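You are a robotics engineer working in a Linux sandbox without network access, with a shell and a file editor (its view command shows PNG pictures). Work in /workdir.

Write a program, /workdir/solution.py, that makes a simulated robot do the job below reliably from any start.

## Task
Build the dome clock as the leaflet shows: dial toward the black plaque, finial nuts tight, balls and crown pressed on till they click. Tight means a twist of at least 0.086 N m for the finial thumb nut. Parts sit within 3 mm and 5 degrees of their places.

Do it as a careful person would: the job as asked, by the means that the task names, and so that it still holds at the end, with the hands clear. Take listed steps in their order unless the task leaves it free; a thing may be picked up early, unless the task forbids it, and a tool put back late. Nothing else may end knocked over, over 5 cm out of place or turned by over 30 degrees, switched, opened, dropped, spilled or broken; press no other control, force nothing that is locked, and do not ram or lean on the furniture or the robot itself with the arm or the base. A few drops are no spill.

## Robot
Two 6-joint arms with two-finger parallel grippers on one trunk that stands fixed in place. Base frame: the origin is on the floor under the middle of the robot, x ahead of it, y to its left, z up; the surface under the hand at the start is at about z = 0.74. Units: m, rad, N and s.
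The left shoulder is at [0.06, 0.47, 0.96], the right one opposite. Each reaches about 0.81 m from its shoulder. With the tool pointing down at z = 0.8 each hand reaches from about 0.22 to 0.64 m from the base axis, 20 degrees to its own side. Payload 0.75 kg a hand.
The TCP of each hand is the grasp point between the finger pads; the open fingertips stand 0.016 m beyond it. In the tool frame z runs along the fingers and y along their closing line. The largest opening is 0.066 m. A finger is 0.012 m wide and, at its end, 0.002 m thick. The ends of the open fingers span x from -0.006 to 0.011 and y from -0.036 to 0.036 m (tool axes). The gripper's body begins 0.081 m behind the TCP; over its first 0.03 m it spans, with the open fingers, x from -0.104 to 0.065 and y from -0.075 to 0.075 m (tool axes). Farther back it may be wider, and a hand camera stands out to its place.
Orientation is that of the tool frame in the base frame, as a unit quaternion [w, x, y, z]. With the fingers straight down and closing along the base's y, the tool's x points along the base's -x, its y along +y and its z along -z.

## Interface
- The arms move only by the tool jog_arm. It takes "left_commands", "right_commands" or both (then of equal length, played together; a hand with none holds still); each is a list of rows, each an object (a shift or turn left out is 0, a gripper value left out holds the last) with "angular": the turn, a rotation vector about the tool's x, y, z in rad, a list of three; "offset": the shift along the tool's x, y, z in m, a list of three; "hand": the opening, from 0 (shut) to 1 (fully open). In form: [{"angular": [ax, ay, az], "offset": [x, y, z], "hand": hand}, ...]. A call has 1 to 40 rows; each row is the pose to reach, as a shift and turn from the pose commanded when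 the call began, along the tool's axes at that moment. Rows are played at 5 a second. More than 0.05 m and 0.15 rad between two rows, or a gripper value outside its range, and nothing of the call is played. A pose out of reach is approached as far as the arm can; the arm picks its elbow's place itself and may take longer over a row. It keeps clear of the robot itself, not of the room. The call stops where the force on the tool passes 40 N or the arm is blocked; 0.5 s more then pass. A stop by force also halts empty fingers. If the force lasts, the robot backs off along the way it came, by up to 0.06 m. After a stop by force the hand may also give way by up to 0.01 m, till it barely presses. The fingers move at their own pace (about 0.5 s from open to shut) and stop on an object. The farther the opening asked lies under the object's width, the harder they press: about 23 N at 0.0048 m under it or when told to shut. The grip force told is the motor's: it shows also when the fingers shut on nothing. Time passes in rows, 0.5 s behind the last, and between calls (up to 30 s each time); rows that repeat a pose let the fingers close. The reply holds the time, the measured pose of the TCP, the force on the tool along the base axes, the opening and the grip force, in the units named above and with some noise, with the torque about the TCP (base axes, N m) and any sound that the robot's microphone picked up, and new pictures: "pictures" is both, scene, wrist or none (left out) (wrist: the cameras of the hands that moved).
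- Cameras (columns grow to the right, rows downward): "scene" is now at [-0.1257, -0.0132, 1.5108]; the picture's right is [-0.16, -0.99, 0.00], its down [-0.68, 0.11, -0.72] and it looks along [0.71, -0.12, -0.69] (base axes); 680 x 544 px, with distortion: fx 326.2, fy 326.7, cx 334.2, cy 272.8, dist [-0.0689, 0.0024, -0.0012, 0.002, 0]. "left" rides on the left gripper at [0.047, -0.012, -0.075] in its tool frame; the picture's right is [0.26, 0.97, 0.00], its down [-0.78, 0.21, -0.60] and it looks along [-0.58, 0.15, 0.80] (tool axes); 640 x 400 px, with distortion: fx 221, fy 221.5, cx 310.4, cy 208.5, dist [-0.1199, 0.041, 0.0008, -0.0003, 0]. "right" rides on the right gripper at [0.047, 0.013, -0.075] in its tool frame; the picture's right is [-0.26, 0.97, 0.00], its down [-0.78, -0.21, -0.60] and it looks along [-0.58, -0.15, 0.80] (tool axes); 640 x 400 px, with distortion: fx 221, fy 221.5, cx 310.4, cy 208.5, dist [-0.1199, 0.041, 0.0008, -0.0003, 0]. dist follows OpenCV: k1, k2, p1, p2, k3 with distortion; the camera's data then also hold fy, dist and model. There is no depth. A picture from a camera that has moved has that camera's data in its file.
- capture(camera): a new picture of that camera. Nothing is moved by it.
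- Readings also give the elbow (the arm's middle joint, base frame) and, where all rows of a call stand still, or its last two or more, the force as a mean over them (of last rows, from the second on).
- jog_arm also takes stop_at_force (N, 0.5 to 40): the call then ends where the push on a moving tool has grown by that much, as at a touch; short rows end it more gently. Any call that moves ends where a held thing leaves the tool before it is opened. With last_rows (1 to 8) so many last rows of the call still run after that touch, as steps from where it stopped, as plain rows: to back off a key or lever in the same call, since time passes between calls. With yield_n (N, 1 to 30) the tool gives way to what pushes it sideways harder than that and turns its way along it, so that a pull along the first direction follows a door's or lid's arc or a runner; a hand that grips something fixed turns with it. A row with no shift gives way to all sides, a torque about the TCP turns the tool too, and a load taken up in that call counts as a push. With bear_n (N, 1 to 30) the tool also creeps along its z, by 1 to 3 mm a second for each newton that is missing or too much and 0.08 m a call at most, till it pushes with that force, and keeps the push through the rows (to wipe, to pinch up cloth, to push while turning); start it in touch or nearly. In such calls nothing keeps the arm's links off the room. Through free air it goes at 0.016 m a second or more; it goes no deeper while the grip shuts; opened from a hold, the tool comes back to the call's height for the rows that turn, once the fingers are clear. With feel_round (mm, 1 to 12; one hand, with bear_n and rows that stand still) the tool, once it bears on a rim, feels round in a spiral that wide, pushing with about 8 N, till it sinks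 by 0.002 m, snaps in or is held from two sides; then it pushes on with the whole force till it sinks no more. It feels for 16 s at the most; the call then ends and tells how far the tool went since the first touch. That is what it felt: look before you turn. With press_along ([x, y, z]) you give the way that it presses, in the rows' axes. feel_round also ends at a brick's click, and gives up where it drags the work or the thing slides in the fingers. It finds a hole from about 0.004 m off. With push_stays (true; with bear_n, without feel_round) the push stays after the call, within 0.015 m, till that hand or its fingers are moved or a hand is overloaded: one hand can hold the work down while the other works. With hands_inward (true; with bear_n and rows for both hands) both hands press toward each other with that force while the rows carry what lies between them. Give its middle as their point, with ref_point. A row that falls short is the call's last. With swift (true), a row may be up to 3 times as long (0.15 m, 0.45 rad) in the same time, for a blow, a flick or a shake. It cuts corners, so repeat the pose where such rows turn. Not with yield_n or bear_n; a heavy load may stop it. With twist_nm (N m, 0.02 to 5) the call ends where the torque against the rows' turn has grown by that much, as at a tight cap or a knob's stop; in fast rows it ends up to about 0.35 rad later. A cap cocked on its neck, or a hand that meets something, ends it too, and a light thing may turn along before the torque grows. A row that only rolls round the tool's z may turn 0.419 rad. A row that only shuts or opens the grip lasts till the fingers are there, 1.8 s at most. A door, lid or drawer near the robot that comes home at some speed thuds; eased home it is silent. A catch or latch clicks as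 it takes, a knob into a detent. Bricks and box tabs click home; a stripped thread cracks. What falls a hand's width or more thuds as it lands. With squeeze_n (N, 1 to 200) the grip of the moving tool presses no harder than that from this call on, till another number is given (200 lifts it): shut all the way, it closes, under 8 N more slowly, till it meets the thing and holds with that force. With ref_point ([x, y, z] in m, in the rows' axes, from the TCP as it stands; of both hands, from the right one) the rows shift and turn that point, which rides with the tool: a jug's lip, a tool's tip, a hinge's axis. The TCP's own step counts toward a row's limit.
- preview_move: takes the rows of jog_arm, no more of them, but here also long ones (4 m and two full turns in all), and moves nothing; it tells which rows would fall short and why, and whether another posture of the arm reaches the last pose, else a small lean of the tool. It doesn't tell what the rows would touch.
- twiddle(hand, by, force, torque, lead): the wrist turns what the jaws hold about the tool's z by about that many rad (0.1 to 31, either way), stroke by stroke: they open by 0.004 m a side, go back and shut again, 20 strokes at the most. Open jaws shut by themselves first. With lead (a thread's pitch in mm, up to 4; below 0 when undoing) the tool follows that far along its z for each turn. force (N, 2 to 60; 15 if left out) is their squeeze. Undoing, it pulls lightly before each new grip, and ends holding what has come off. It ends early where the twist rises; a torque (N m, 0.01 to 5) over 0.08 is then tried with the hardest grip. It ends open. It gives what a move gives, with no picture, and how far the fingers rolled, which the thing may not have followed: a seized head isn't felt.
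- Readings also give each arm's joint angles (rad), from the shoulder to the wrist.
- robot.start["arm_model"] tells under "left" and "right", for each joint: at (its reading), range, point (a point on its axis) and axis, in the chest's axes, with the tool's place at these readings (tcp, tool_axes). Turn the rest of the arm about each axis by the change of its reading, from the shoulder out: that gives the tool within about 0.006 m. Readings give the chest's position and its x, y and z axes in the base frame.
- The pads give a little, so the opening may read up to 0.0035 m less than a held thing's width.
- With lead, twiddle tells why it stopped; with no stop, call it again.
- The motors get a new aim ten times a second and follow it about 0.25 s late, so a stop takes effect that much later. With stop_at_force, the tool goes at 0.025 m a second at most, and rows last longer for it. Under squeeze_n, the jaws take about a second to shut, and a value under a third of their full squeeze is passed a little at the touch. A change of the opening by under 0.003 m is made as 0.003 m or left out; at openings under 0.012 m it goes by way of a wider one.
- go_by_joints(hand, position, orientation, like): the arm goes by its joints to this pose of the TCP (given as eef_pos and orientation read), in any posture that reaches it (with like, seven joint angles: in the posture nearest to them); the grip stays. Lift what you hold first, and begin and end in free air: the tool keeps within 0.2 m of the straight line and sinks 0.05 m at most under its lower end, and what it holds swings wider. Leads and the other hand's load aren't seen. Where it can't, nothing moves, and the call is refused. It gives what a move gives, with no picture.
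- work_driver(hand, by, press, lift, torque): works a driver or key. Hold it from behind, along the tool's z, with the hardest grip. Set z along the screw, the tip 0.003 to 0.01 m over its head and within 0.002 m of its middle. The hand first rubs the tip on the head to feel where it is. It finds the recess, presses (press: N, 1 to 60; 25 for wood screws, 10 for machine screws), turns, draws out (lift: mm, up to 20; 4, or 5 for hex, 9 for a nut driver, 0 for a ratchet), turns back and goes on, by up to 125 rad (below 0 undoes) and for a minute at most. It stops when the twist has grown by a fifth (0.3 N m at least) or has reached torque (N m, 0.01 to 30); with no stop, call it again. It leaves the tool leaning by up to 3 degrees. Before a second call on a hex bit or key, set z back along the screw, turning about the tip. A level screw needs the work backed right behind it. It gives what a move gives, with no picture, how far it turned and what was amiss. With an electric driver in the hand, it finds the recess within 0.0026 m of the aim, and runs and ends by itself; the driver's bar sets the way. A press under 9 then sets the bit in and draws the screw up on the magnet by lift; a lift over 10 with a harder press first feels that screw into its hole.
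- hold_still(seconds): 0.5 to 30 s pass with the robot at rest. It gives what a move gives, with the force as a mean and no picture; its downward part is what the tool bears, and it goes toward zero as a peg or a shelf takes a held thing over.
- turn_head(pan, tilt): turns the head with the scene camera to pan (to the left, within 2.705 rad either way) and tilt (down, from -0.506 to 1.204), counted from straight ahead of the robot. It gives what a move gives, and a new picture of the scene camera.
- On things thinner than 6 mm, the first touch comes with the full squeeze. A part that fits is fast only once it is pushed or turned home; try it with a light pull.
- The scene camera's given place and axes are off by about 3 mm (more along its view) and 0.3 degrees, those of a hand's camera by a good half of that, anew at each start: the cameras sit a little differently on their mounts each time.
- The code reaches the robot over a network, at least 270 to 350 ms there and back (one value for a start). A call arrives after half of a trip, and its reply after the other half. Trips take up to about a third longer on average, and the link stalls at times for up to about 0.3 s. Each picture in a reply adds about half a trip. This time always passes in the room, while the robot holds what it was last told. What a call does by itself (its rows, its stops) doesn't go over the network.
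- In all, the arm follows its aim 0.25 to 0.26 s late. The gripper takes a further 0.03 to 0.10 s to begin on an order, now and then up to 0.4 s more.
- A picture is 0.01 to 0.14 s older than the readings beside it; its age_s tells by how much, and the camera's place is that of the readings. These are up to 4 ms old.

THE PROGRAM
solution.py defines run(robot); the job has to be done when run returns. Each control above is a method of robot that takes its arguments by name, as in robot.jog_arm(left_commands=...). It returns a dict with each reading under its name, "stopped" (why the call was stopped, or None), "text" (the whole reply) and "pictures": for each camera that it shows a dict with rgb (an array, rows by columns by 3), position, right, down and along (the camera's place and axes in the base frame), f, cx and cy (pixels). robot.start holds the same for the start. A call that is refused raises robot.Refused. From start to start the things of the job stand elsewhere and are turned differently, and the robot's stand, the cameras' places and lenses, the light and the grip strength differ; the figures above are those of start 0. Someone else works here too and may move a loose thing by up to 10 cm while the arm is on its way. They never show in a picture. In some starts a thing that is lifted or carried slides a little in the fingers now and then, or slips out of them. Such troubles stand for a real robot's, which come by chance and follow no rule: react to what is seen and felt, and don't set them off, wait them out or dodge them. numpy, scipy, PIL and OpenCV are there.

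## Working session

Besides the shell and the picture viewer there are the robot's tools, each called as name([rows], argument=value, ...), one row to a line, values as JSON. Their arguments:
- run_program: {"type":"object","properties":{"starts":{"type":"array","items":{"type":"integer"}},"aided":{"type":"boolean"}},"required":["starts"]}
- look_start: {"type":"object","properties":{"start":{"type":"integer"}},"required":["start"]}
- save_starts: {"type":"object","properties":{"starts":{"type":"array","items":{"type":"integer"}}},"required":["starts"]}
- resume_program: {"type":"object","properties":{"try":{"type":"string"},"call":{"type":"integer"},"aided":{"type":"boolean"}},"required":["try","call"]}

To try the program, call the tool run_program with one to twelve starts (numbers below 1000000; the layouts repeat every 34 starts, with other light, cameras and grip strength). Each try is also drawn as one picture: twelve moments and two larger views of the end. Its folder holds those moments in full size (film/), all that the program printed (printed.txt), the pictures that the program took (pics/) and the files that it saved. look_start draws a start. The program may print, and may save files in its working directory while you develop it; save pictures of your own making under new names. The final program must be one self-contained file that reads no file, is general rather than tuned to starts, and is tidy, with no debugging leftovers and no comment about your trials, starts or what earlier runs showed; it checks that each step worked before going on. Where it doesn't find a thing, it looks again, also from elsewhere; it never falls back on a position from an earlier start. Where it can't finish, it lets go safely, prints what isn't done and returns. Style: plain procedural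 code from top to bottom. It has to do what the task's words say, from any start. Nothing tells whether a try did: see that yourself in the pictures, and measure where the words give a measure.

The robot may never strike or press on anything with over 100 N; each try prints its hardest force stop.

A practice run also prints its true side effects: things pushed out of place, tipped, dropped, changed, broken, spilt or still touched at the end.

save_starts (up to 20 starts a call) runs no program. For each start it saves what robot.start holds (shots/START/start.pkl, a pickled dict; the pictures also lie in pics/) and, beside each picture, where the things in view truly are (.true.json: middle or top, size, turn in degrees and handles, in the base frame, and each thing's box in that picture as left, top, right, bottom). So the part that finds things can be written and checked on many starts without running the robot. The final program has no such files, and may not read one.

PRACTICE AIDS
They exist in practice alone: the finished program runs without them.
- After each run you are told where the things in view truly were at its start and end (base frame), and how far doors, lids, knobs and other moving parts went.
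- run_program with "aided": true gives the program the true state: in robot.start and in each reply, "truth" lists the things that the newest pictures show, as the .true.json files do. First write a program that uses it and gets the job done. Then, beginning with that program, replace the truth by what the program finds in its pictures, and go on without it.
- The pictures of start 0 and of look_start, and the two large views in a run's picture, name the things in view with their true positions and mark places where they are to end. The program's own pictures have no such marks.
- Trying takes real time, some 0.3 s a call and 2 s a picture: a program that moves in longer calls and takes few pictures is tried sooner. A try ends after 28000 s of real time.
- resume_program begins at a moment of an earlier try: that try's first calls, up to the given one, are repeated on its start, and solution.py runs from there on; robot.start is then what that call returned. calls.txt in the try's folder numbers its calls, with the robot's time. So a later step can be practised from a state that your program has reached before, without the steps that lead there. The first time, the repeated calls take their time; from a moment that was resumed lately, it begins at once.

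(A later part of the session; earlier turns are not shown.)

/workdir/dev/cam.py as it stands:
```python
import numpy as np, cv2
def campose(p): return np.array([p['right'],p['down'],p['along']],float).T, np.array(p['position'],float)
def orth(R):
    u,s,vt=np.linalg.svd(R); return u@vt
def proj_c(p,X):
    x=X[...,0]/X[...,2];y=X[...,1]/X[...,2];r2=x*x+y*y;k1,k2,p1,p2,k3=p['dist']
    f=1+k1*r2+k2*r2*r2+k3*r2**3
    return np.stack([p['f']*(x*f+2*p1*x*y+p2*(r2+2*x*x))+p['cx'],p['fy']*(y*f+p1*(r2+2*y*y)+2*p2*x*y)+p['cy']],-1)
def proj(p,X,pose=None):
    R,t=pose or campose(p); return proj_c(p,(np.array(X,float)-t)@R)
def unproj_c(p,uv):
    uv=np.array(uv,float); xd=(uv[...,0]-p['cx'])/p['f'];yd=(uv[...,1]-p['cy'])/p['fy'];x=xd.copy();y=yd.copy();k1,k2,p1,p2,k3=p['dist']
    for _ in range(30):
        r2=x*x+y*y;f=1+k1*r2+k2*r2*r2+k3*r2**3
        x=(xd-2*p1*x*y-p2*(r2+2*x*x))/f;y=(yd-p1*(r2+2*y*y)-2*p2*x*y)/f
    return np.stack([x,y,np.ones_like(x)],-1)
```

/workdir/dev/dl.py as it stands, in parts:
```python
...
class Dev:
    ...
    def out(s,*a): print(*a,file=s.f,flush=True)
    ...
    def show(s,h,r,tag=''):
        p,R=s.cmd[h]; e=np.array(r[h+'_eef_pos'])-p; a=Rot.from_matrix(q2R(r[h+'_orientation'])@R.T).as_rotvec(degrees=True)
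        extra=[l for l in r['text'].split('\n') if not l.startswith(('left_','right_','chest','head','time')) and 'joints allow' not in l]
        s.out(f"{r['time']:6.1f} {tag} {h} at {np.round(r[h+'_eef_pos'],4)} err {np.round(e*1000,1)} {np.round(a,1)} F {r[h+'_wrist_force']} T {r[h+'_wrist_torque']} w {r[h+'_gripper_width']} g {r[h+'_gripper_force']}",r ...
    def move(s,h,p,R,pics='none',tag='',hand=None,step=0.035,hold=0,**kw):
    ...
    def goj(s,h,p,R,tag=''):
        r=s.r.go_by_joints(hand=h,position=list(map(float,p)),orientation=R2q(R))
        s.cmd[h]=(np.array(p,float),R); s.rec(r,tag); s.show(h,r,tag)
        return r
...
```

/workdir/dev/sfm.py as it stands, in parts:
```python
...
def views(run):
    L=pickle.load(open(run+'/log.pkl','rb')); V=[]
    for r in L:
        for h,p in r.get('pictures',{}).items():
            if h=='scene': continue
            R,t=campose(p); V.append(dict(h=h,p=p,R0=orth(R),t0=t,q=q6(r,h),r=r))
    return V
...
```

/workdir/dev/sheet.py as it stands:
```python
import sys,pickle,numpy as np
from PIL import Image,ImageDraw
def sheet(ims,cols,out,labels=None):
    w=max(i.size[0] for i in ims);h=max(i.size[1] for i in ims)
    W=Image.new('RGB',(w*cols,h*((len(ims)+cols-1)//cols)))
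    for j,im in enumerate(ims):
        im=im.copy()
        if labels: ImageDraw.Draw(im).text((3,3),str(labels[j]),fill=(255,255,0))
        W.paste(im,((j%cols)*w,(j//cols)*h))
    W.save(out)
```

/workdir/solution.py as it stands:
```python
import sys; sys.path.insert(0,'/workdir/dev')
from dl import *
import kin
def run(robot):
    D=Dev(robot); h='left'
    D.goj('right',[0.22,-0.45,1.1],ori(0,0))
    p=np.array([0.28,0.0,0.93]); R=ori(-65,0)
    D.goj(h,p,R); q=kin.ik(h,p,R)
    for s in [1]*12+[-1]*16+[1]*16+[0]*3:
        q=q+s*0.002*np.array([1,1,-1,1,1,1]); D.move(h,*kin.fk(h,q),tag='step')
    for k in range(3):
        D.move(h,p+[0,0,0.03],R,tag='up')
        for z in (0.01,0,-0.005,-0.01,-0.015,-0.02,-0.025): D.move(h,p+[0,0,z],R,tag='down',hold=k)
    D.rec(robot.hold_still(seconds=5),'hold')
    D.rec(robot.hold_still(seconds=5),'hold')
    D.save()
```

View /workdir/tmp/a.png

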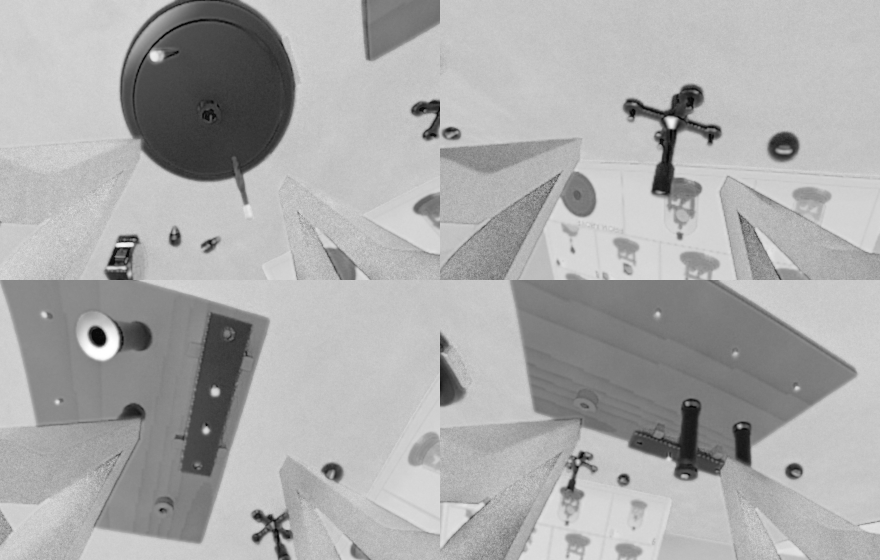

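```bash
cd /workdir; python3 - <<'E'
import sys; sys.path.insert(0,'dev')
from sheet import *; import cv2
L=pickle.load(open('runs/005_start12/log.pkl','rb'))
a=np.median([r['pictures']['left']['rgb'] for r in L if 'left' in r.get('pictures',{})],0)
L=pickle.load(open('runs/006_start12/log.pkl','rb'))
b=[r for r in L if r['tag']=='press'][-1]['pictures']['left']['rgb']
ims=[]
for x in (a,b):
    im=Image.fromarray(np.clip(x*3.0,0,255).astype(np.uint8)).crop((0,100,640,400)).resize((1280,600),Image.BICUBIC); d=ImageDraw.Draw(im)
    for u in range(0,640,50):
        for v in range(100,400,50): d.ellipse((2*u-1,2*(v-100)-1,2*u+2,2*(v-100)+2),fill=(255,0,0))
        d.text((2*u,0),str(u),fill=(255,0,0))
    for v in range(150,400,50): d.text((0,2*(v-100)),str(v),fill=(255,0,0))
    ims.append(im)
sheet(ims,1,'tmp/a.png')
E
```

```text
(no output)
```

View /workdir/tmp/a.png

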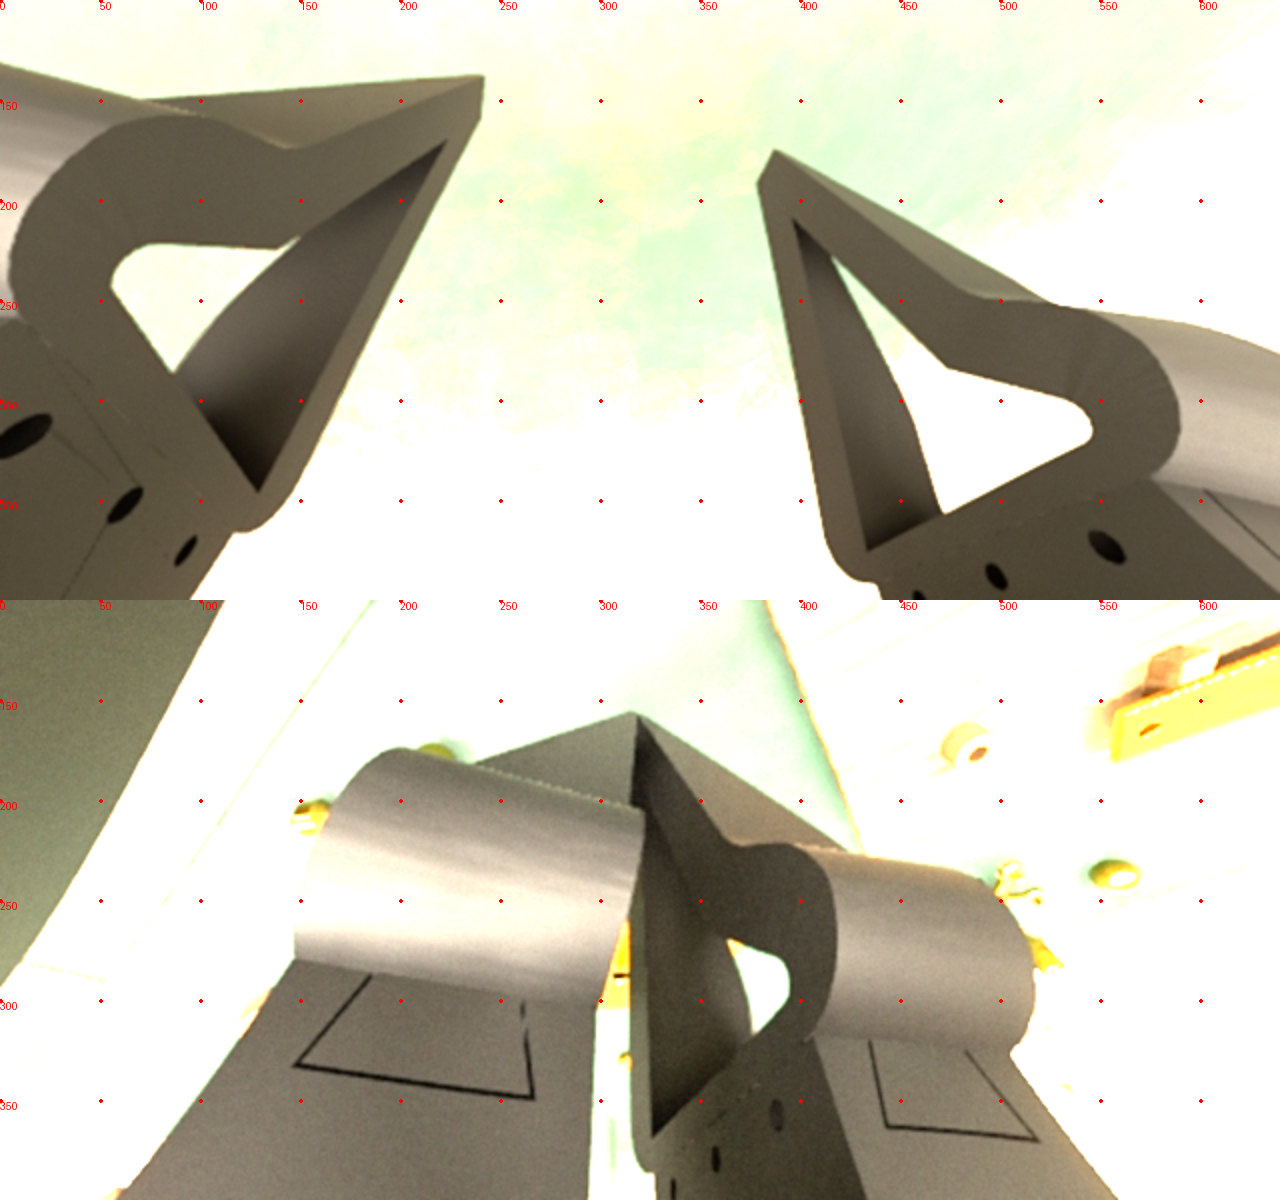

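```bash
cd /workdir; python3 - <<'E'
import sys; sys.path.insert(0,'dev')
from sfm import *
np.set_printoptions(suppress=True,linewidth=200,precision=1)
V=views('runs/005_start12')
for h in SH:
    W=[v for v in V if v['h']==h]
    Rm=Rot.from_matrix([q2R(v['r'][h+'_orientation']).T@v['R0'] for v in W]).mean(); ts=np.array([q2R(v['r'][h+'_orientation']).T@(v['t0']-v['r'][h+'_eef_pos']) for v in W]); print(h,ts.mean(0)*1000,ts.std(0)*1000,np.round(Rm.as_rotvec(),4).tolist())
    d=np.array([np.array(v['r'][h+'_eef_pos'])-fk(h,v['q'])[0] for v in W]); print(' eef-fk',d.mean(0)*1000,d.std(0)*1000)
    d=np.array([v['t0']-(fk(h,v['q'])[0]+fk(h,v['q'])[1]@ts.mean(0)) for v in W]); print(' cam-fk',d.mean(0)*1000,d.std(0)*1000)
    if h=='left': R=Rm.as_matrix()@Rot.from_rotvec([0,0,0]).as_matrix(); t=ts.mean(0)+np.array([-1.8,-0.8,1.6])/1000; p=W[0]['p']
def back(uv,y):
    d=R@unproj_c(p,uv); return (t+d*(y-t[1])/d[1])*1000
for uv in [(387,175),(378,191),(413,372),(430,390),(485,248),(545,255),(589,310),(578,337),(397,209),(433,374)]: print('R',uv,back(uv,0.033))
for uv in [(241,138),(240,158),(146,346),(120,365),(146,175),(90,158),(5,235),(10,255),(222,171),(129,345)]: print('L',uv,back(uv,-0.033))
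def tri(uo,uc,s):
    d1=R@unproj_c(p,uo);d2=R@unproj_c(p,uc);A=np.c_[d1,-d2];x=np.linalg.lstsq(A,np.array([0,s*.033,0]),rcond=None)[0]; return (t+d1*x[0])*1000,(t+d2*x[1])*1000
print(tri((387,175),(317,157),1),tri((433,374),(326,368),1),tri((578,337),(405,319),1),tri((241,138),(315,156),-1),tri((10,258),(297,302),-1))
for uv in [(505,325),(147,280)]:
    d=R@unproj_c(p,uv); print([(t+d*(z-t[2])/d[2])*1000 for z in (-.05,-.055,-.06)])
E
```

```text
left [ 46.9 -12.7 -74.8] [0.3 0.3 0.1] [-0.5436, -0.4188, 1.2633]
 eef-fk [-0.3  0.3  0.3] [0.2 0.3 0.4]
 cam-fk [-0.3 -0.   0.2] [0.4 0.3 0.3]
right [ 47.1  12.1 -75.5] [0.4 0.3 0.2] [-0.4476, -0.5821, 1.7585]
 eef-fk [-0.3 -0.2  0.3] [0.3 0.3 0.3]
 cam-fk [-0.  -0.4  0.3] [0.3 0.3 0.3]
R (387, 175) [ 8.2 33.  16.9]
R (378, 191) [-1.3 33.  17.6]
R (413, 372) [-16.7  33.  -54.1]
R (430, 390) [-12.1  33.  -59.3]
R (485, 248) [ 21.8  33.  -41.5]
R (545, 255) [ 29.2  33.  -49.8]
R (589, 310) [ 27.1  33.  -58.1]
R (578, 337) [ 23.3  33.  -60.2]
R (397, 209) [ 4.1 33.  -4. ]
R (433, 374) [ -9.   33.  -56.7]
L (241, 138) [ 10. -33.  13.]
L (240, 158) [  0.3 -33.   14.7]
L (146, 346) [ -6.9 -33.  -57.3]
L (120, 365) [ -1.  -33.  -62.1]
L (146, 175) [ 25.4 -33.  -46.1]
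L (90, 158) [ 31.6 -33.  -53.7]
L (5, 235) [ 28.7 -33.  -61.8]
L (10, 255) [ 27.  -33.  -62.4]
L (222, 171) [  6.8 -33.   -9.7]
L (129, 345) [  0.1 -33.  -59.6]
(array([ 9. , 32. , 14.9]), array([ 8.9, -1. , 14.8])) (array([-17.6,  40.4, -54.1]), array([-17.6,   7.4, -54.2])) (array([ 20.1,  39.8, -58.3]), array([ 19.8,   6.8, -58.8])) (array([  7.5, -34.4,  19.3]), array([ 7.4, -1.4, 19.2])) (array([ 18.9, -41.4, -57.9]), array([ 19. ,  -8.4, -57.8]))
[array([  6.1,  47. , -50. ]), array([ 14.6,  34. , -55. ]), array([ 23. ,  20.9, -60. ])]
[array([  4.4, -34.5, -50. ]), array([ 13.2, -30. , -55. ]), array([ 22. , -25.5, -60. ])]
```

```bash
mkdir -p /workdir/src; cd /workdir
cat > src/a_geometry.py <<'E'
"""Builds the dome clock: base, pendulum, balls, pillars, platform, nuts, movement, crown, dome."""
import cv2
import numpy as np
from scipy import ndimage
from scipy.spatial import ConvexHull
from scipy.spatial.transform import Rotation

TABLE = 0.74
MM = 0.001
DEG = np.pi / 180
UP = np.array([0.0, 0.0, 1.0])
HANDS = ("left", "right")

# ---------------------------------------------------------------- poses


def rot_x(a):
    c, s = np.cos(a), np.sin(a)
    return np.array([[1, 0, 0], [0, c, -s], [0, s, c]])


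def rot_y(a):
    c, s = np.cos(a), np.sin(a)
    return np.array([[c, 0, s], [0, 1, 0], [-s, 0, c]])


def rot_z(a):
    c, s = np.cos(a), np.sin(a)
    return np.array([[c, -s, 0], [s, c, 0], [0, 0, 1]])


def rot_of(vector):
    return cv2.Rodrigues(np.array(vector, float))[0]


def vector_of(rot):
    return Rotation.from_matrix(rot).as_rotvec()


def unit(v):
    return v / np.maximum(np.linalg.norm(v, axis=-1, keepdims=True), 1e-12)


def norm(v):
    return float(np.linalg.norm(v))


def wrap(angle, period=2 * np.pi):
    return (angle + period / 2) % period - period / 2


def rot_between(a, b):
    """The shortest turn that takes direction a to direction b."""
    axis = np.cross(a, b)
    if norm(axis) < 1e-9:
        return np.eye(3) if a @ b > 0 else rot_of(np.pi * unit(np.cross(a, [0.6, 0.48, 0.64])))
    return rot_of(unit(axis) * np.arctan2(norm(axis), a @ b))


def pose_of(position=(0, 0, 0), rot=None):
    pose = np.eye(4)
    pose[:3, 3] = position
    if rot is not None:
        pose[:3, :3] = rot
    return pose


def inverse(pose):
    return pose_of(-pose[:3, :3].T @ pose[:3, 3], pose[:3, :3].T)


def carry(pose, points):
    return np.asarray(points, float) @ pose[:3, :3].T + pose[:3, 3]


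def shifted(pose, shift):
    return pose_of(pose[:3, 3] + shift, pose[:3, :3])


def twisted(pose, twist):
    """The pose shifted by twist[:3] and turned about its own origin by twist[3:], in base axes."""
    return pose_of(pose[:3, 3] + twist[:3], rot_of(twist[3:]) @ pose[:3, :3])


def twist_between(a, b):
    return np.r_[b[:3, 3] - a[:3, 3], vector_of(b[:3, :3] @ a[:3, :3].T)]


def yaw_of(pose):
    return float(np.arctan2(pose[1, 0], pose[0, 0]))


def tilt_of(pose):
    return float(np.arccos(np.clip(pose[2, 2], -1, 1)))


def gap(a, b):
    """The level distance between two poses."""
    return norm(a[:2, 3] - b[:2, 3])


# ---------------------------------------------------------------- bodies made of convex pieces (sizes in mm)


def turned_piece(profile, at=(0, 0), sides=24):
    """Corners of a convex lathe shape; the profile lists (radius, height)."""
    a = np.arange(sides) * 2 * np.pi / sides
    grow = 2 / (1 + np.cos(np.pi / sides))
    return MM * np.vstack([np.c_[at[0] + grow * r * np.cos(a), at[1] + grow * r * np.sin(a), np.full(sides, z)]
                           for r, z in profile])


def box_piece(xs, ys, zs):
    return MM * np.array([[x, y, z] for x in xs for y in ys for z in zs], float)


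def body_of(*pieces):
    """Edges of the pieces, each with the normals of its two faces."""
    ends, normals, owner, corners = [], [], [], []
    for number, cloud in enumerate(pieces):
        hull = ConvexHull(cloud)
        face = np.repeat(np.arange(len(hull.simplices)), 3)
        other = hull.neighbors.ravel()
        pair = np.stack([np.roll(hull.simplices, -1, 1).ravel(), np.roll(hull.simplices, -2, 1).ravel()], 1)
        both = np.stack([hull.equations[face, :3], hull.equations[other, :3]], 1)
        keep = (face < other) & ((both[:, 0] * both[:, 1]).sum(1) < 1 - 1e-7)
        ends.append(cloud[pair[keep]])
        normals.append(both[keep])
        owner.append(np.full(keep.sum(), number))
        corners.append(cloud[hull.vertices])
    every = np.vstack(corners)
    middle = (every.min(0) + every.max(0)) / 2
    return {"ends": np.vstack(ends), "normals": np.vstack(normals), "owner": np.concatenate(owner),
            "corners": corners, "middle": middle, "radius": float(np.linalg.norm(every - middle, axis=1).max())}


def sight_planes(body, eye):
    """The edges that outline each piece as seen from the eye, and the planes through them and the eye."""
    facing = np.einsum("ekj,ej->ek", body["normals"], eye - body["ends"][:, 0]) > 0
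    rim = facing[:, 0] != facing[:, 1]
    ends, owner = body["ends"][rim], body["owner"][rim]
    planes = unit(np.cross(ends[:, 0] - eye, ends[:, 1] - eye))
    inner = np.array([c.mean(0) for c in body["corners"]])[owner]
    planes *= -np.sign((planes * (inner - eye)).sum(1))[:, None]
    return ends, planes, owner


def angle_outside(rays, planes, owner):
    """For each ray and piece, the angle by which the ray misses the piece (below 0: it hits)."""
    return np.maximum.reduceat(rays @ planes.T, np.flatnonzero(np.diff(owner, prepend=-1)), axis=1)


def outline(body, eye, step, margin):
    """Points along the body's outline, 'step' rad apart, with the edge's direction and the way out."""
    ends, planes, owner = sight_planes(body, eye)
    length = np.linalg.norm(unit(ends[:, 1] - eye) - unit(ends[:, 0] - eye), axis=1)
    total = np.cumsum(length)
    at = np.arange(step / 2, total[-1], step)
    edge = np.searchsorted(total, at)
    along = ends[edge, 1] - ends[edge, 0]
    points = ends[edge, 1] - along * ((total[edge] - at) / length[edge])[:, None]
    free = angle_outside(unit(points - eye) + planes[edge] * margin, planes, owner).min(1) > 0.7 * margin
    return points[free], unit(along[free]), planes[edge][free]

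E
cat > src/b_arm.py <<'E'

# ---------------------------------------------------------------- the arms' kinematics

SHOULDER = {"left": np.array([0.06, 0.47, 0.96]), "right": np.array([0.06, -0.47, 0.96])}
MIRROR = {"left": -1.0, "right": 1.0}
UPPER_ARM = np.array([0.06, 0.0, 0.3])
FOREARM = 0.3
HAND_LENGTH = 0.2
JOINT_LOW = np.array([-3.054, -1.815, 0.035, -3.054, -1.832, -3.054])
JOINT_HIGH = np.array([3.054, 1.221, 3.106, 3.054, 2.199, 3.054])
MOUNT = {"left": pose_of([0.0469, -0.0127, -0.0748], rot_of([-0.5436, -0.4188, 1.2633])),
         "right": pose_of([0.0471, 0.0121, -0.0755], rot_of([-0.4476, -0.5821, 1.7585]))}

# What calibration finds: six joint offsets, then the camera's shift and turn on its mount.
ERRORS = {"left": np.zeros(12), "right": np.zeros(12), "scene": np.zeros(6)}


def links(hand, q):
    """The tool's pose, and a point and the axis of each joint."""
    s, shoulder = MIRROR[hand], SHOULDER[hand]
    waist = rot_z(s * q[0])
    upper = waist @ rot_y(q[1])
    fore = upper @ rot_y(q[2])
    rolled = fore @ rot_z(s * q[3])
    tool = rolled @ rot_y(q[4]) @ rot_z(s * q[5])
    elbow = shoulder + upper @ UPPER_ARM
    wrist = elbow + FOREARM * fore[:, 2]
    return (pose_of(wrist + HAND_LENGTH * tool[:, 2], tool),
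            np.array([shoulder, shoulder, elbow, wrist, wrist, wrist]),
            np.array([s * UP, waist[:, 1], waist[:, 1], s * fore[:, 2], rolled[:, 1], s * tool[:, 2]]))


def tool_at(hand, q):
    return links(hand, q)[0]


def joints_for(hand, pose, near=None):
    """Joint angles (elbow up) for a tool pose, or None; of the two wrist postures the one nearer to 'near'."""
    s = MIRROR[hand]
    w = pose[:3, 3] - HAND_LENGTH * pose[:3, 2] - SHOULDER[hand]
    upper = norm(UPPER_ARM)
    cosine = (w @ w - upper ** 2 - FOREARM ** 2) / (2 * upper * FOREARM)
    if abs(cosine) > 1:
        return None
    bend, crook, heading = np.arccos(cosine), np.arctan2(UPPER_ARM[0], UPPER_ARM[2]), np.arctan2(w[1], w[0])
    lift = np.arctan2(np.hypot(w[0], w[1]), w[2]) - np.arctan2(FOREARM * np.sin(bend), upper + FOREARM * cosine) - crook
    m = (rot_z(heading) @ rot_y(lift + bend + crook)).T @ pose[:3, :3]
    q = np.array([s * heading, lift, bend + crook, s * np.arctan2(m[1, 2], m[0, 2]),
                  np.arccos(np.clip(m[2, 2], -1, 1)), s * np.arctan2(m[2, 1], -m[2, 0])])
    flipped = np.r_[q[:3], wrap(q[3] + np.pi), -q[4], wrap(q[5] + np.pi)]
    roll = 0.0 if near is None else near[3]
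    return q if abs(q[3] - roll) <= abs(flipped[3] - roll) else flipped


def read_joints(reply, hand):
    return np.array(reply[hand + "_joint angles"])[[0, 1, 3, 4, 5, 6]]


def read_pose(reply, hand):
    w, x, y, z = reply[hand + "_orientation"]
    return pose_of(reply[hand + "_eef_pos"], Rotation.from_quat([x, y, z, w]).as_matrix())


def true_pose(hand, q, pose):
    """Where the tool truly is when it reads so."""
    return tool_at(hand, q + ERRORS[hand][:6]) @ inverse(tool_at(hand, q)) @ pose

E
cat > src/d_vision.py <<'E'

# ---------------------------------------------------------------- pictures


def view_of(reply, camera):
    """A picture with its camera's data and the colour maps that the fits work on."""
    picture = reply["pictures"][camera]
    u, _, vt = np.linalg.svd(np.array([picture["right"], picture["down"], picture["along"]], float).T)
    view = {"camera": camera, "read": pose_of(picture["position"], u @ vt), "dist": np.array(picture["dist"], float),
            "focal": np.array([picture["f"], picture["fy"]]), "centre": np.array([picture["cx"], picture["cy"]])}
    rgb = picture["rgb"].astype(np.float32)
    view["covered"] = np.zeros(rgb.shape[:2], np.uint8)
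    if camera != "scene":
        view["joints"] = read_joints(reply, camera)
        view["read"] = pose_of(reply[camera + "_eef_pos"], u @ vt @ MOUNT[camera][:3, :3].T)
        view["opening"] = reply[camera + "_gripper_width"]
    locate(view)
    add_colour_maps(view, rgb)
    return view


def locate(view):
    """Sets the view's camera pose, and what the fingers hide, by the present calibration."""
    camera = view["camera"]
    if camera == "scene":
        view["pose"] = twisted(view["read"], ERRORS["scene"])
        return
    view["tool"] = true_pose(camera, view["joints"], view["read"])
    view["pose"] = view["tool"] @ twisted(MOUNT[camera], ERRORS[camera][6:])
    fingers = np.zeros_like(view["covered"])
    for side in (-1, 1):
        paint(view, FINGER[side], view["tool"] @ pose_of([0, side * view["opening"] / 2, 0]), fingers)
    view["covered"] = cv2.dilate(fingers, np.ones((7, 7), np.uint8))


def add_colour_maps(view, rgb):
    """Balances the colours on the green table top, then tells brass, wood and table apart."""
    soft = cv2.GaussianBlur(rgb, (0, 0), 0.7)
    red, green, blue = soft[..., 0], soft[..., 1], soft[..., 2]
    felt = (green > 1.1 * red) & (green > 1.03 * blue) & (blue > 0.6 * green) & (green > 35)
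    if felt.mean() > 0.03:
        gain = np.array([0.8, 1.0, 0.79]) / np.median(soft[felt] / green[felt][:, None], axis=0)
        gain = np.clip(gain, 0.8, 1.25).astype(np.float32)
        rgb, soft = rgb * gain, soft * gain
        red, green, blue = soft[..., 0], soft[..., 1], soft[..., 2]
    top = np.maximum(red, green)
    blueness = (blue + 3) / (top + 3)
    glint = (green > 195) & (green - blue > 55) | (green > 235) & (red > 235)
    view["rgb"] = rgb
    view["table"] = ((green > 1.1 * red) & (blueness > 0.62) & (blueness < 0.95)).astype(np.float32)
    view["brass"] = np.maximum(np.clip((0.50 - blueness) / 0.1, 0, 1) * (top > 22), glint).astype(np.float32)
    view["wood"] = ((red > 1.18 * green) & (blueness > 0.42) & (blueness < 0.68) & (red > 45)).astype(np.float32)


def pixels_of(view, points):
    """Where points of the base frame fall in the picture."""
    local = carry(inverse(view["pose"]), points)
    depth = np.maximum(local[..., 2], 0.3 * np.hypot(local[..., 0], local[..., 1]) + 1e-6)
    x, y = local[..., 0] / depth, local[..., 1] / depth
    k1, k2, p1, p2, k3 = view["dist"]
    r2 = x * x + y * y
    capped = np.minimum(r2, 3.5)
    scale = 1 + capped * (k1 + capped * (k2 + capped * k3))
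    return view["centre"] + view["focal"] * np.stack([x * scale + 2 * p1 * x * y + p2 * (r2 + 2 * x * x),
                                                      y * scale + p1 * (r2 + 2 * y * y) + 2 * p2 * x * y], -1)


def rays_of(view, pixels):
    """The directions in the base frame that pixels look along."""
    seen = (np.asarray(pixels, float) - view["centre"]) / view["focal"]
    k1, k2, p1, p2, k3 = view["dist"]
    x, y = seen[..., 0], seen[..., 1]
    for _ in range(12):
        r2 = x * x + y * y
        scale = 1 + r2 * (k1 + r2 * (k2 + r2 * k3))
        x, y = ((seen[..., 0] - 2 * p1 * x * y - p2 * (r2 + 2 * x * x)) / scale,
                (seen[..., 1] - p1 * (r2 + 2 * y * y) - 2 * p2 * x * y) / scale)
    return unit(np.stack([x, y, np.ones_like(x)], -1) @ view["pose"][:3, :3].T)


def points_at_height(view, pixels, height):
    rays, eye = rays_of(view, pixels), view["pose"][:3, 3]
    return eye + rays * ((height - eye[2]) / np.minimum(rays[..., 2], -0.02))[..., None]


def paint(view, body, pose, canvas, origin=(0, 0), zoom=1):
    """Fills the body's silhouette into the canvas, whose top left pixel is the picture's pixel 'origin'."""
    ends, _, owner = sight_planes(body, carry(inverse(pose), view["pose"][:3, 3]))
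    share = np.linspace(0, 1, 2 if body["radius"] < 0.04 else 6)[:, None]
    points = ends[:, None, 0] * (1 - share) + ends[:, None, 1] * share
    pixels = np.clip((pixels_of(view, carry(pose, points)) - origin + 0.5) * zoom - 0.5, -4000, 4000)
    for number in np.unique(owner):
        ring = pixels[owner == number].reshape(-1, 2)
        offsets = ring - ring.mean(0)
        ring = ring[np.argsort(np.arctan2(offsets[:, 1], offsets[:, 0]))]
        cv2.fillPoly(canvas, [np.round(ring * 16).astype(np.int32)], 1, shift=4)
    return canvas


def sample(image, pixels):
    pixels = np.asarray(pixels, np.float32)
    return cv2.remap(image, pixels[..., 0], pixels[..., 1], cv2.INTER_LINEAR, borderMode=cv2.BORDER_REPLICATE)


def in_sight(view, pixels, border=3):
    rows, columns = view["covered"].shape
    x, y = np.round(pixels[..., 0]).astype(int), np.round(pixels[..., 1]).astype(int)
    inside = (x >= border) & (y >= border) & (x < columns - border) & (y < rows - border)
    return inside & (view["covered"][np.clip(y, 0, rows - 1), np.clip(x, 0, columns - 1)] == 0)


# ---------------------------------------------------------------- fitting a body to the edges in a picture


def edge_offsets(view, pixels, normals, stuff, reach):
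    """How far out along the normals the picture's edge lies (pixels), and where one was found at all."""
    steps = np.arange(-reach - 3, reach + 3.01, 0.5)
    line = pixels[:, None] + normals[:, None] * steps[:, None]
    rgb = sample(view["rgb"], line)
    red, green, blue = rgb[..., 0], rgb[..., 1], rgb[..., 2]
    if stuff in ("brass", "wood"):
        share = ndimage.uniform_filter1d(sample(view[stuff], line), 3, axis=1)
        jump = share[:, 2:-10] - share[:, 10:-2]
        level = 0.22 * red - blue if stuff == "brass" else red - green
        fall = level[:, :-2] - level[:, 2:]
        if stuff == "brass":
            fall = np.where(green[:, :-2] + red[:, :-2] > 1.5 * (green[:, 2:] + red[:, 2:]), np.abs(fall), fall)
        fall = fall[:, 4:-4]
        score = (jump > 0.45) * fall[:, 1:-1] / (fall.max(1, keepdims=True).clip(4, None))
        least = 3.0
    else:
        change = rgb[:, :-2] - rgb[:, 2:]
        fall = {"any": np.linalg.norm(change, axis=2) / 1.5, "dark": -change.mean(2), "pale": change[..., 2]}[stuff][:, 4:-4]
        score = np.sqrt(np.clip(fall[:, 1:-1] / fall.max(1, keepdims=True).clip(3, None), 0, 1))
        least = 2.0
    peak = (fall[:, 1:-1] >= fall[:, :-2]) & (fall[:, 1:-1] >= fall[:, 2:]) & (fall[:, 1:-1] > least)
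    score = peak * np.minimum(score, 0.7) * (1 - 0.6 * np.abs(steps[6:-6]) / reach)
    best, rows = score.argmax(1), np.arange(len(pixels))
    before, here, after = fall[rows, best], fall[rows, best + 1], fall[rows, best + 2]
    offsets = steps[6:-6][best] + 0.25 * (after - before) / np.maximum(2 * here - before - after, 1e-3)
    found = (score[rows, best] > 0.1) & in_sight(view, pixels + normals * np.clip(offsets, -reach, reach)[:, None])
    return np.where(found, offsets, 0.0), found


def edge_terms(view, body, pose, stuff, reach):
    """Misfits along the outline (pixels), their slopes by a twist of the pose, and the count of points in sight."""
    eye = carry(inverse(pose), view["pose"][:3, 3])
    pixel = 1 / view["focal"][0]
    size = body["radius"] / max(norm(body["middle"] - eye), 0.02) / pixel
    points, along, outward = outline(body, eye, np.clip(size / 25, 1.0, 3.0) * pixel, 1.2 * pixel)
    points, along, outward = carry(pose, points), along @ pose[:3, :3].T, outward @ pose[:3, :3].T
    pixels = pixels_of(view, points)
    seen = in_sight(view, pixels)
    if not seen.any():
        return np.zeros(0), np.zeros((0, 6)), 0, np.zeros((0, 2))
    points, along, outward, pixels = points[seen], along[seen], outward[seen], pixels[seen]
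    slope = (pixels_of(view, points[:, None] + 1e-5 * np.eye(3)) - pixels[:, None]) / 1e-5
    tangent = unit(np.einsum("nk,nkj->nj", along, slope))
    normals = np.c_[tangent[:, 1], -tangent[:, 0]]
    normals *= np.sign((normals * np.einsum("nk,nkj->nj", outward, slope)).sum(1))[:, None]
    offsets, found = edge_offsets(view, pixels, normals, stuff, reach)
    push = np.einsum("nkj,nj->nk", slope, normals)
    slopes = np.c_[push, np.cross(points - pose[:3, 3], push)]
    return offsets[found], slopes[found], len(points), (pixels + normals * offsets[:, None])[found]


def edge_weights(misfits, reach):
    """Weights that discount stray edges; neighbouring points share their errors, hence the wide spread."""
    return 1 / (1 + (misfits / max(0.6, reach / 4)) ** 2) ** 2 / max(0.7, reach / 3) ** 2


def fit(views, features, pose, spread, reaches=(6, 4, 3, 2, 2)):
    """The pose that suits the edges best. 'spread' tells how far each of its six parts may be from the given one.

    Returns the pose, the share of the visible outline that lies on edges, the count of such points and the covariance.
    """
    first, prior = pose, np.diag(1 / np.maximum(spread, 1e-6) ** 2) if np.ndim(spread) == 1 else np.linalg.inv(spread)
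    for reach in reaches:
        terms = [edge_terms(view, body, pose, stuff, reach) for view in views for body, stuff in features]
        misfits, slopes = np.concatenate([t[0] for t in terms]), np.vstack([t[1] for t in terms])
        step, drift = np.zeros(6), twist_between(first, pose)
        for soften in (2, 1, 1):
            weighted = slopes.T * edge_weights(misfits - slopes @ step, reach * soften)
            information = weighted @ slopes + prior
            step = np.linalg.solve(information, weighted @ misfits - prior @ drift)
        pose = twisted(pose, step)
    good = int((np.abs(misfits - slopes @ step) < 0.9).sum())
    return {"pose": pose, "share": good / max(sum(t[2] for t in terms), 1), "count": good,
            "covariance": np.linalg.inv(information)}

E
cat > src/c_parts.py <<'E'

# ---------------------------------------------------------------- the parts (origin: the middle of the underside)


def finger_body(side):
    tip = [[x, side * y, 16] for x in (0, 9.5) for y in (-0.5, 2.5)]
    root = [[x, side * y, z] for x, z in ((-22, -56), (15, -42)) for y in (6, 27)]
    bulge = [[x, side * y, z] for x, z in ((15, -42), (23, -49), (23, -56), (19, -60), (-20, -60)) for y in (6.5, 27.5)]
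    return body_of(MM * np.array(tip + root, float), MM * np.array(bulge, float),
                   box_piece((-14, 19), (side * 7, side * 27), (-72, -58)))


FINGER = {side: finger_body(side) for side in (-1, 1)}
E
cat > dev/build.py <<'E'
import glob,sys
def source(): return ''.join(open(f).read() for f in sorted(glob.glob('/workdir/src/*.py')))
if __name__=='__main__':
    open('/workdir/dev/S.py','w').write(source())
E
cat > dev/du.py <<'E'
import sys; sys.path.insert(0,'/workdir/dev')
import build; open('/workdir/dev/S.py','w').write(build.source())
import S, pickle, json, glob, numpy as np, cv2
from S import *
from sheet import *
from dl import truth
np.set_printoptions(suppress=True,linewidth=200,precision=2)
def load(run,tags=None):
    V=[]
    for i,r in enumerate(pickle.load(open(f'/workdir/runs/{run}/log.pkl','rb'))):
        for c in r.get('pictures',{}):
            if (tags is None or r['tag'] in tags) and c+'_eef_pos' in r:
                v=view_of(r,c); v['i']=i; v['tag']=r['tag']; v['truth']=r.get('truth'); V.append(v)
    return V
def overlay(view,items,box=None,zoom=3,edges=False,size=None,gain=1):
    """items: (body,pose,stuff)"""
    H,W=view['covered'].shape
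    if box is None:
        P=np.vstack([pixels_of(view,carry(p,np.vstack(b['corners']))) for b,p,*_ in items]); lo=P.min(0);hi=P.max(0); c=(lo+hi)/2; r=min((hi-lo).max()/2+8,200)
        box=(int(c[0]-r),int(c[1]-r),int(c[0]-r)+int(2*r),int(c[1]-r)+int(2*r))
    if size: zoom=size/(box[2]-box[0])
    im=Image.fromarray(np.clip(view['rgb']*gain,0,255).astype(np.uint8)).crop(box); im=im.resize((round(im.size[0]*zoom),round(im.size[1]*zoom)),Image.BICUBIC); d=ImageDraw.Draw(im)
    for b,p,*st in items:
        eye=carry(inverse(p),view['pose'][:3,3]); X,_,_=outline(b,eye,4/zoom/view['focal'][0],0.3/221)
        for u in (pixels_of(view,carry(p,X))-box[:2]+.5)*zoom-.5: d.point(tuple(np.round(u)),fill=(255,0,255)); d.point(tuple(np.round(u)+[1,0]),fill=(255,0,255))
        if edges and st:
            for u in (edge_terms(view,b,p,st[0],3)[3]-box[:2]+.5)*zoom-.5: d.point(tuple(np.round(u)),fill=(0,255,255))
    return im
E
python3 - <<'E'
import sys; sys.path.insert(0,'dev')
from du import *
ERRORS['left'][:]=np.r_[5,1,-4,-26,-14,24.5,-1.8,-.8,1.6,.5,-4.3,0]/1000
ERRORS['right'][:]=np.r_[3,-3,-1,1,-31,60,-.8,1.2,-3.1,-1.7,-2.3,0]/1000
V=load('004_start12'); W=load('006_start12',['press','nut'])
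ims=[]
for v in (V[3],W[-1],W[1],V[13]):
    im=np.array(overlay(v,[(FINGER[s],v['tool']@pose_of([0,s*v['opening']/2,0])) for s in (-1,1)],(0,0,640,400),1,gain=1.5))
    im[(v['brass']>.5)&(v['covered']==0)]=(255,255,0); im[(v['wood']>.5)&(v['covered']==0)]=(255,0,0)
    ims.append(Image.fromarray(im))
sheet(ims,2,'tmp/a.png')
E
```

```text
(no output)
```

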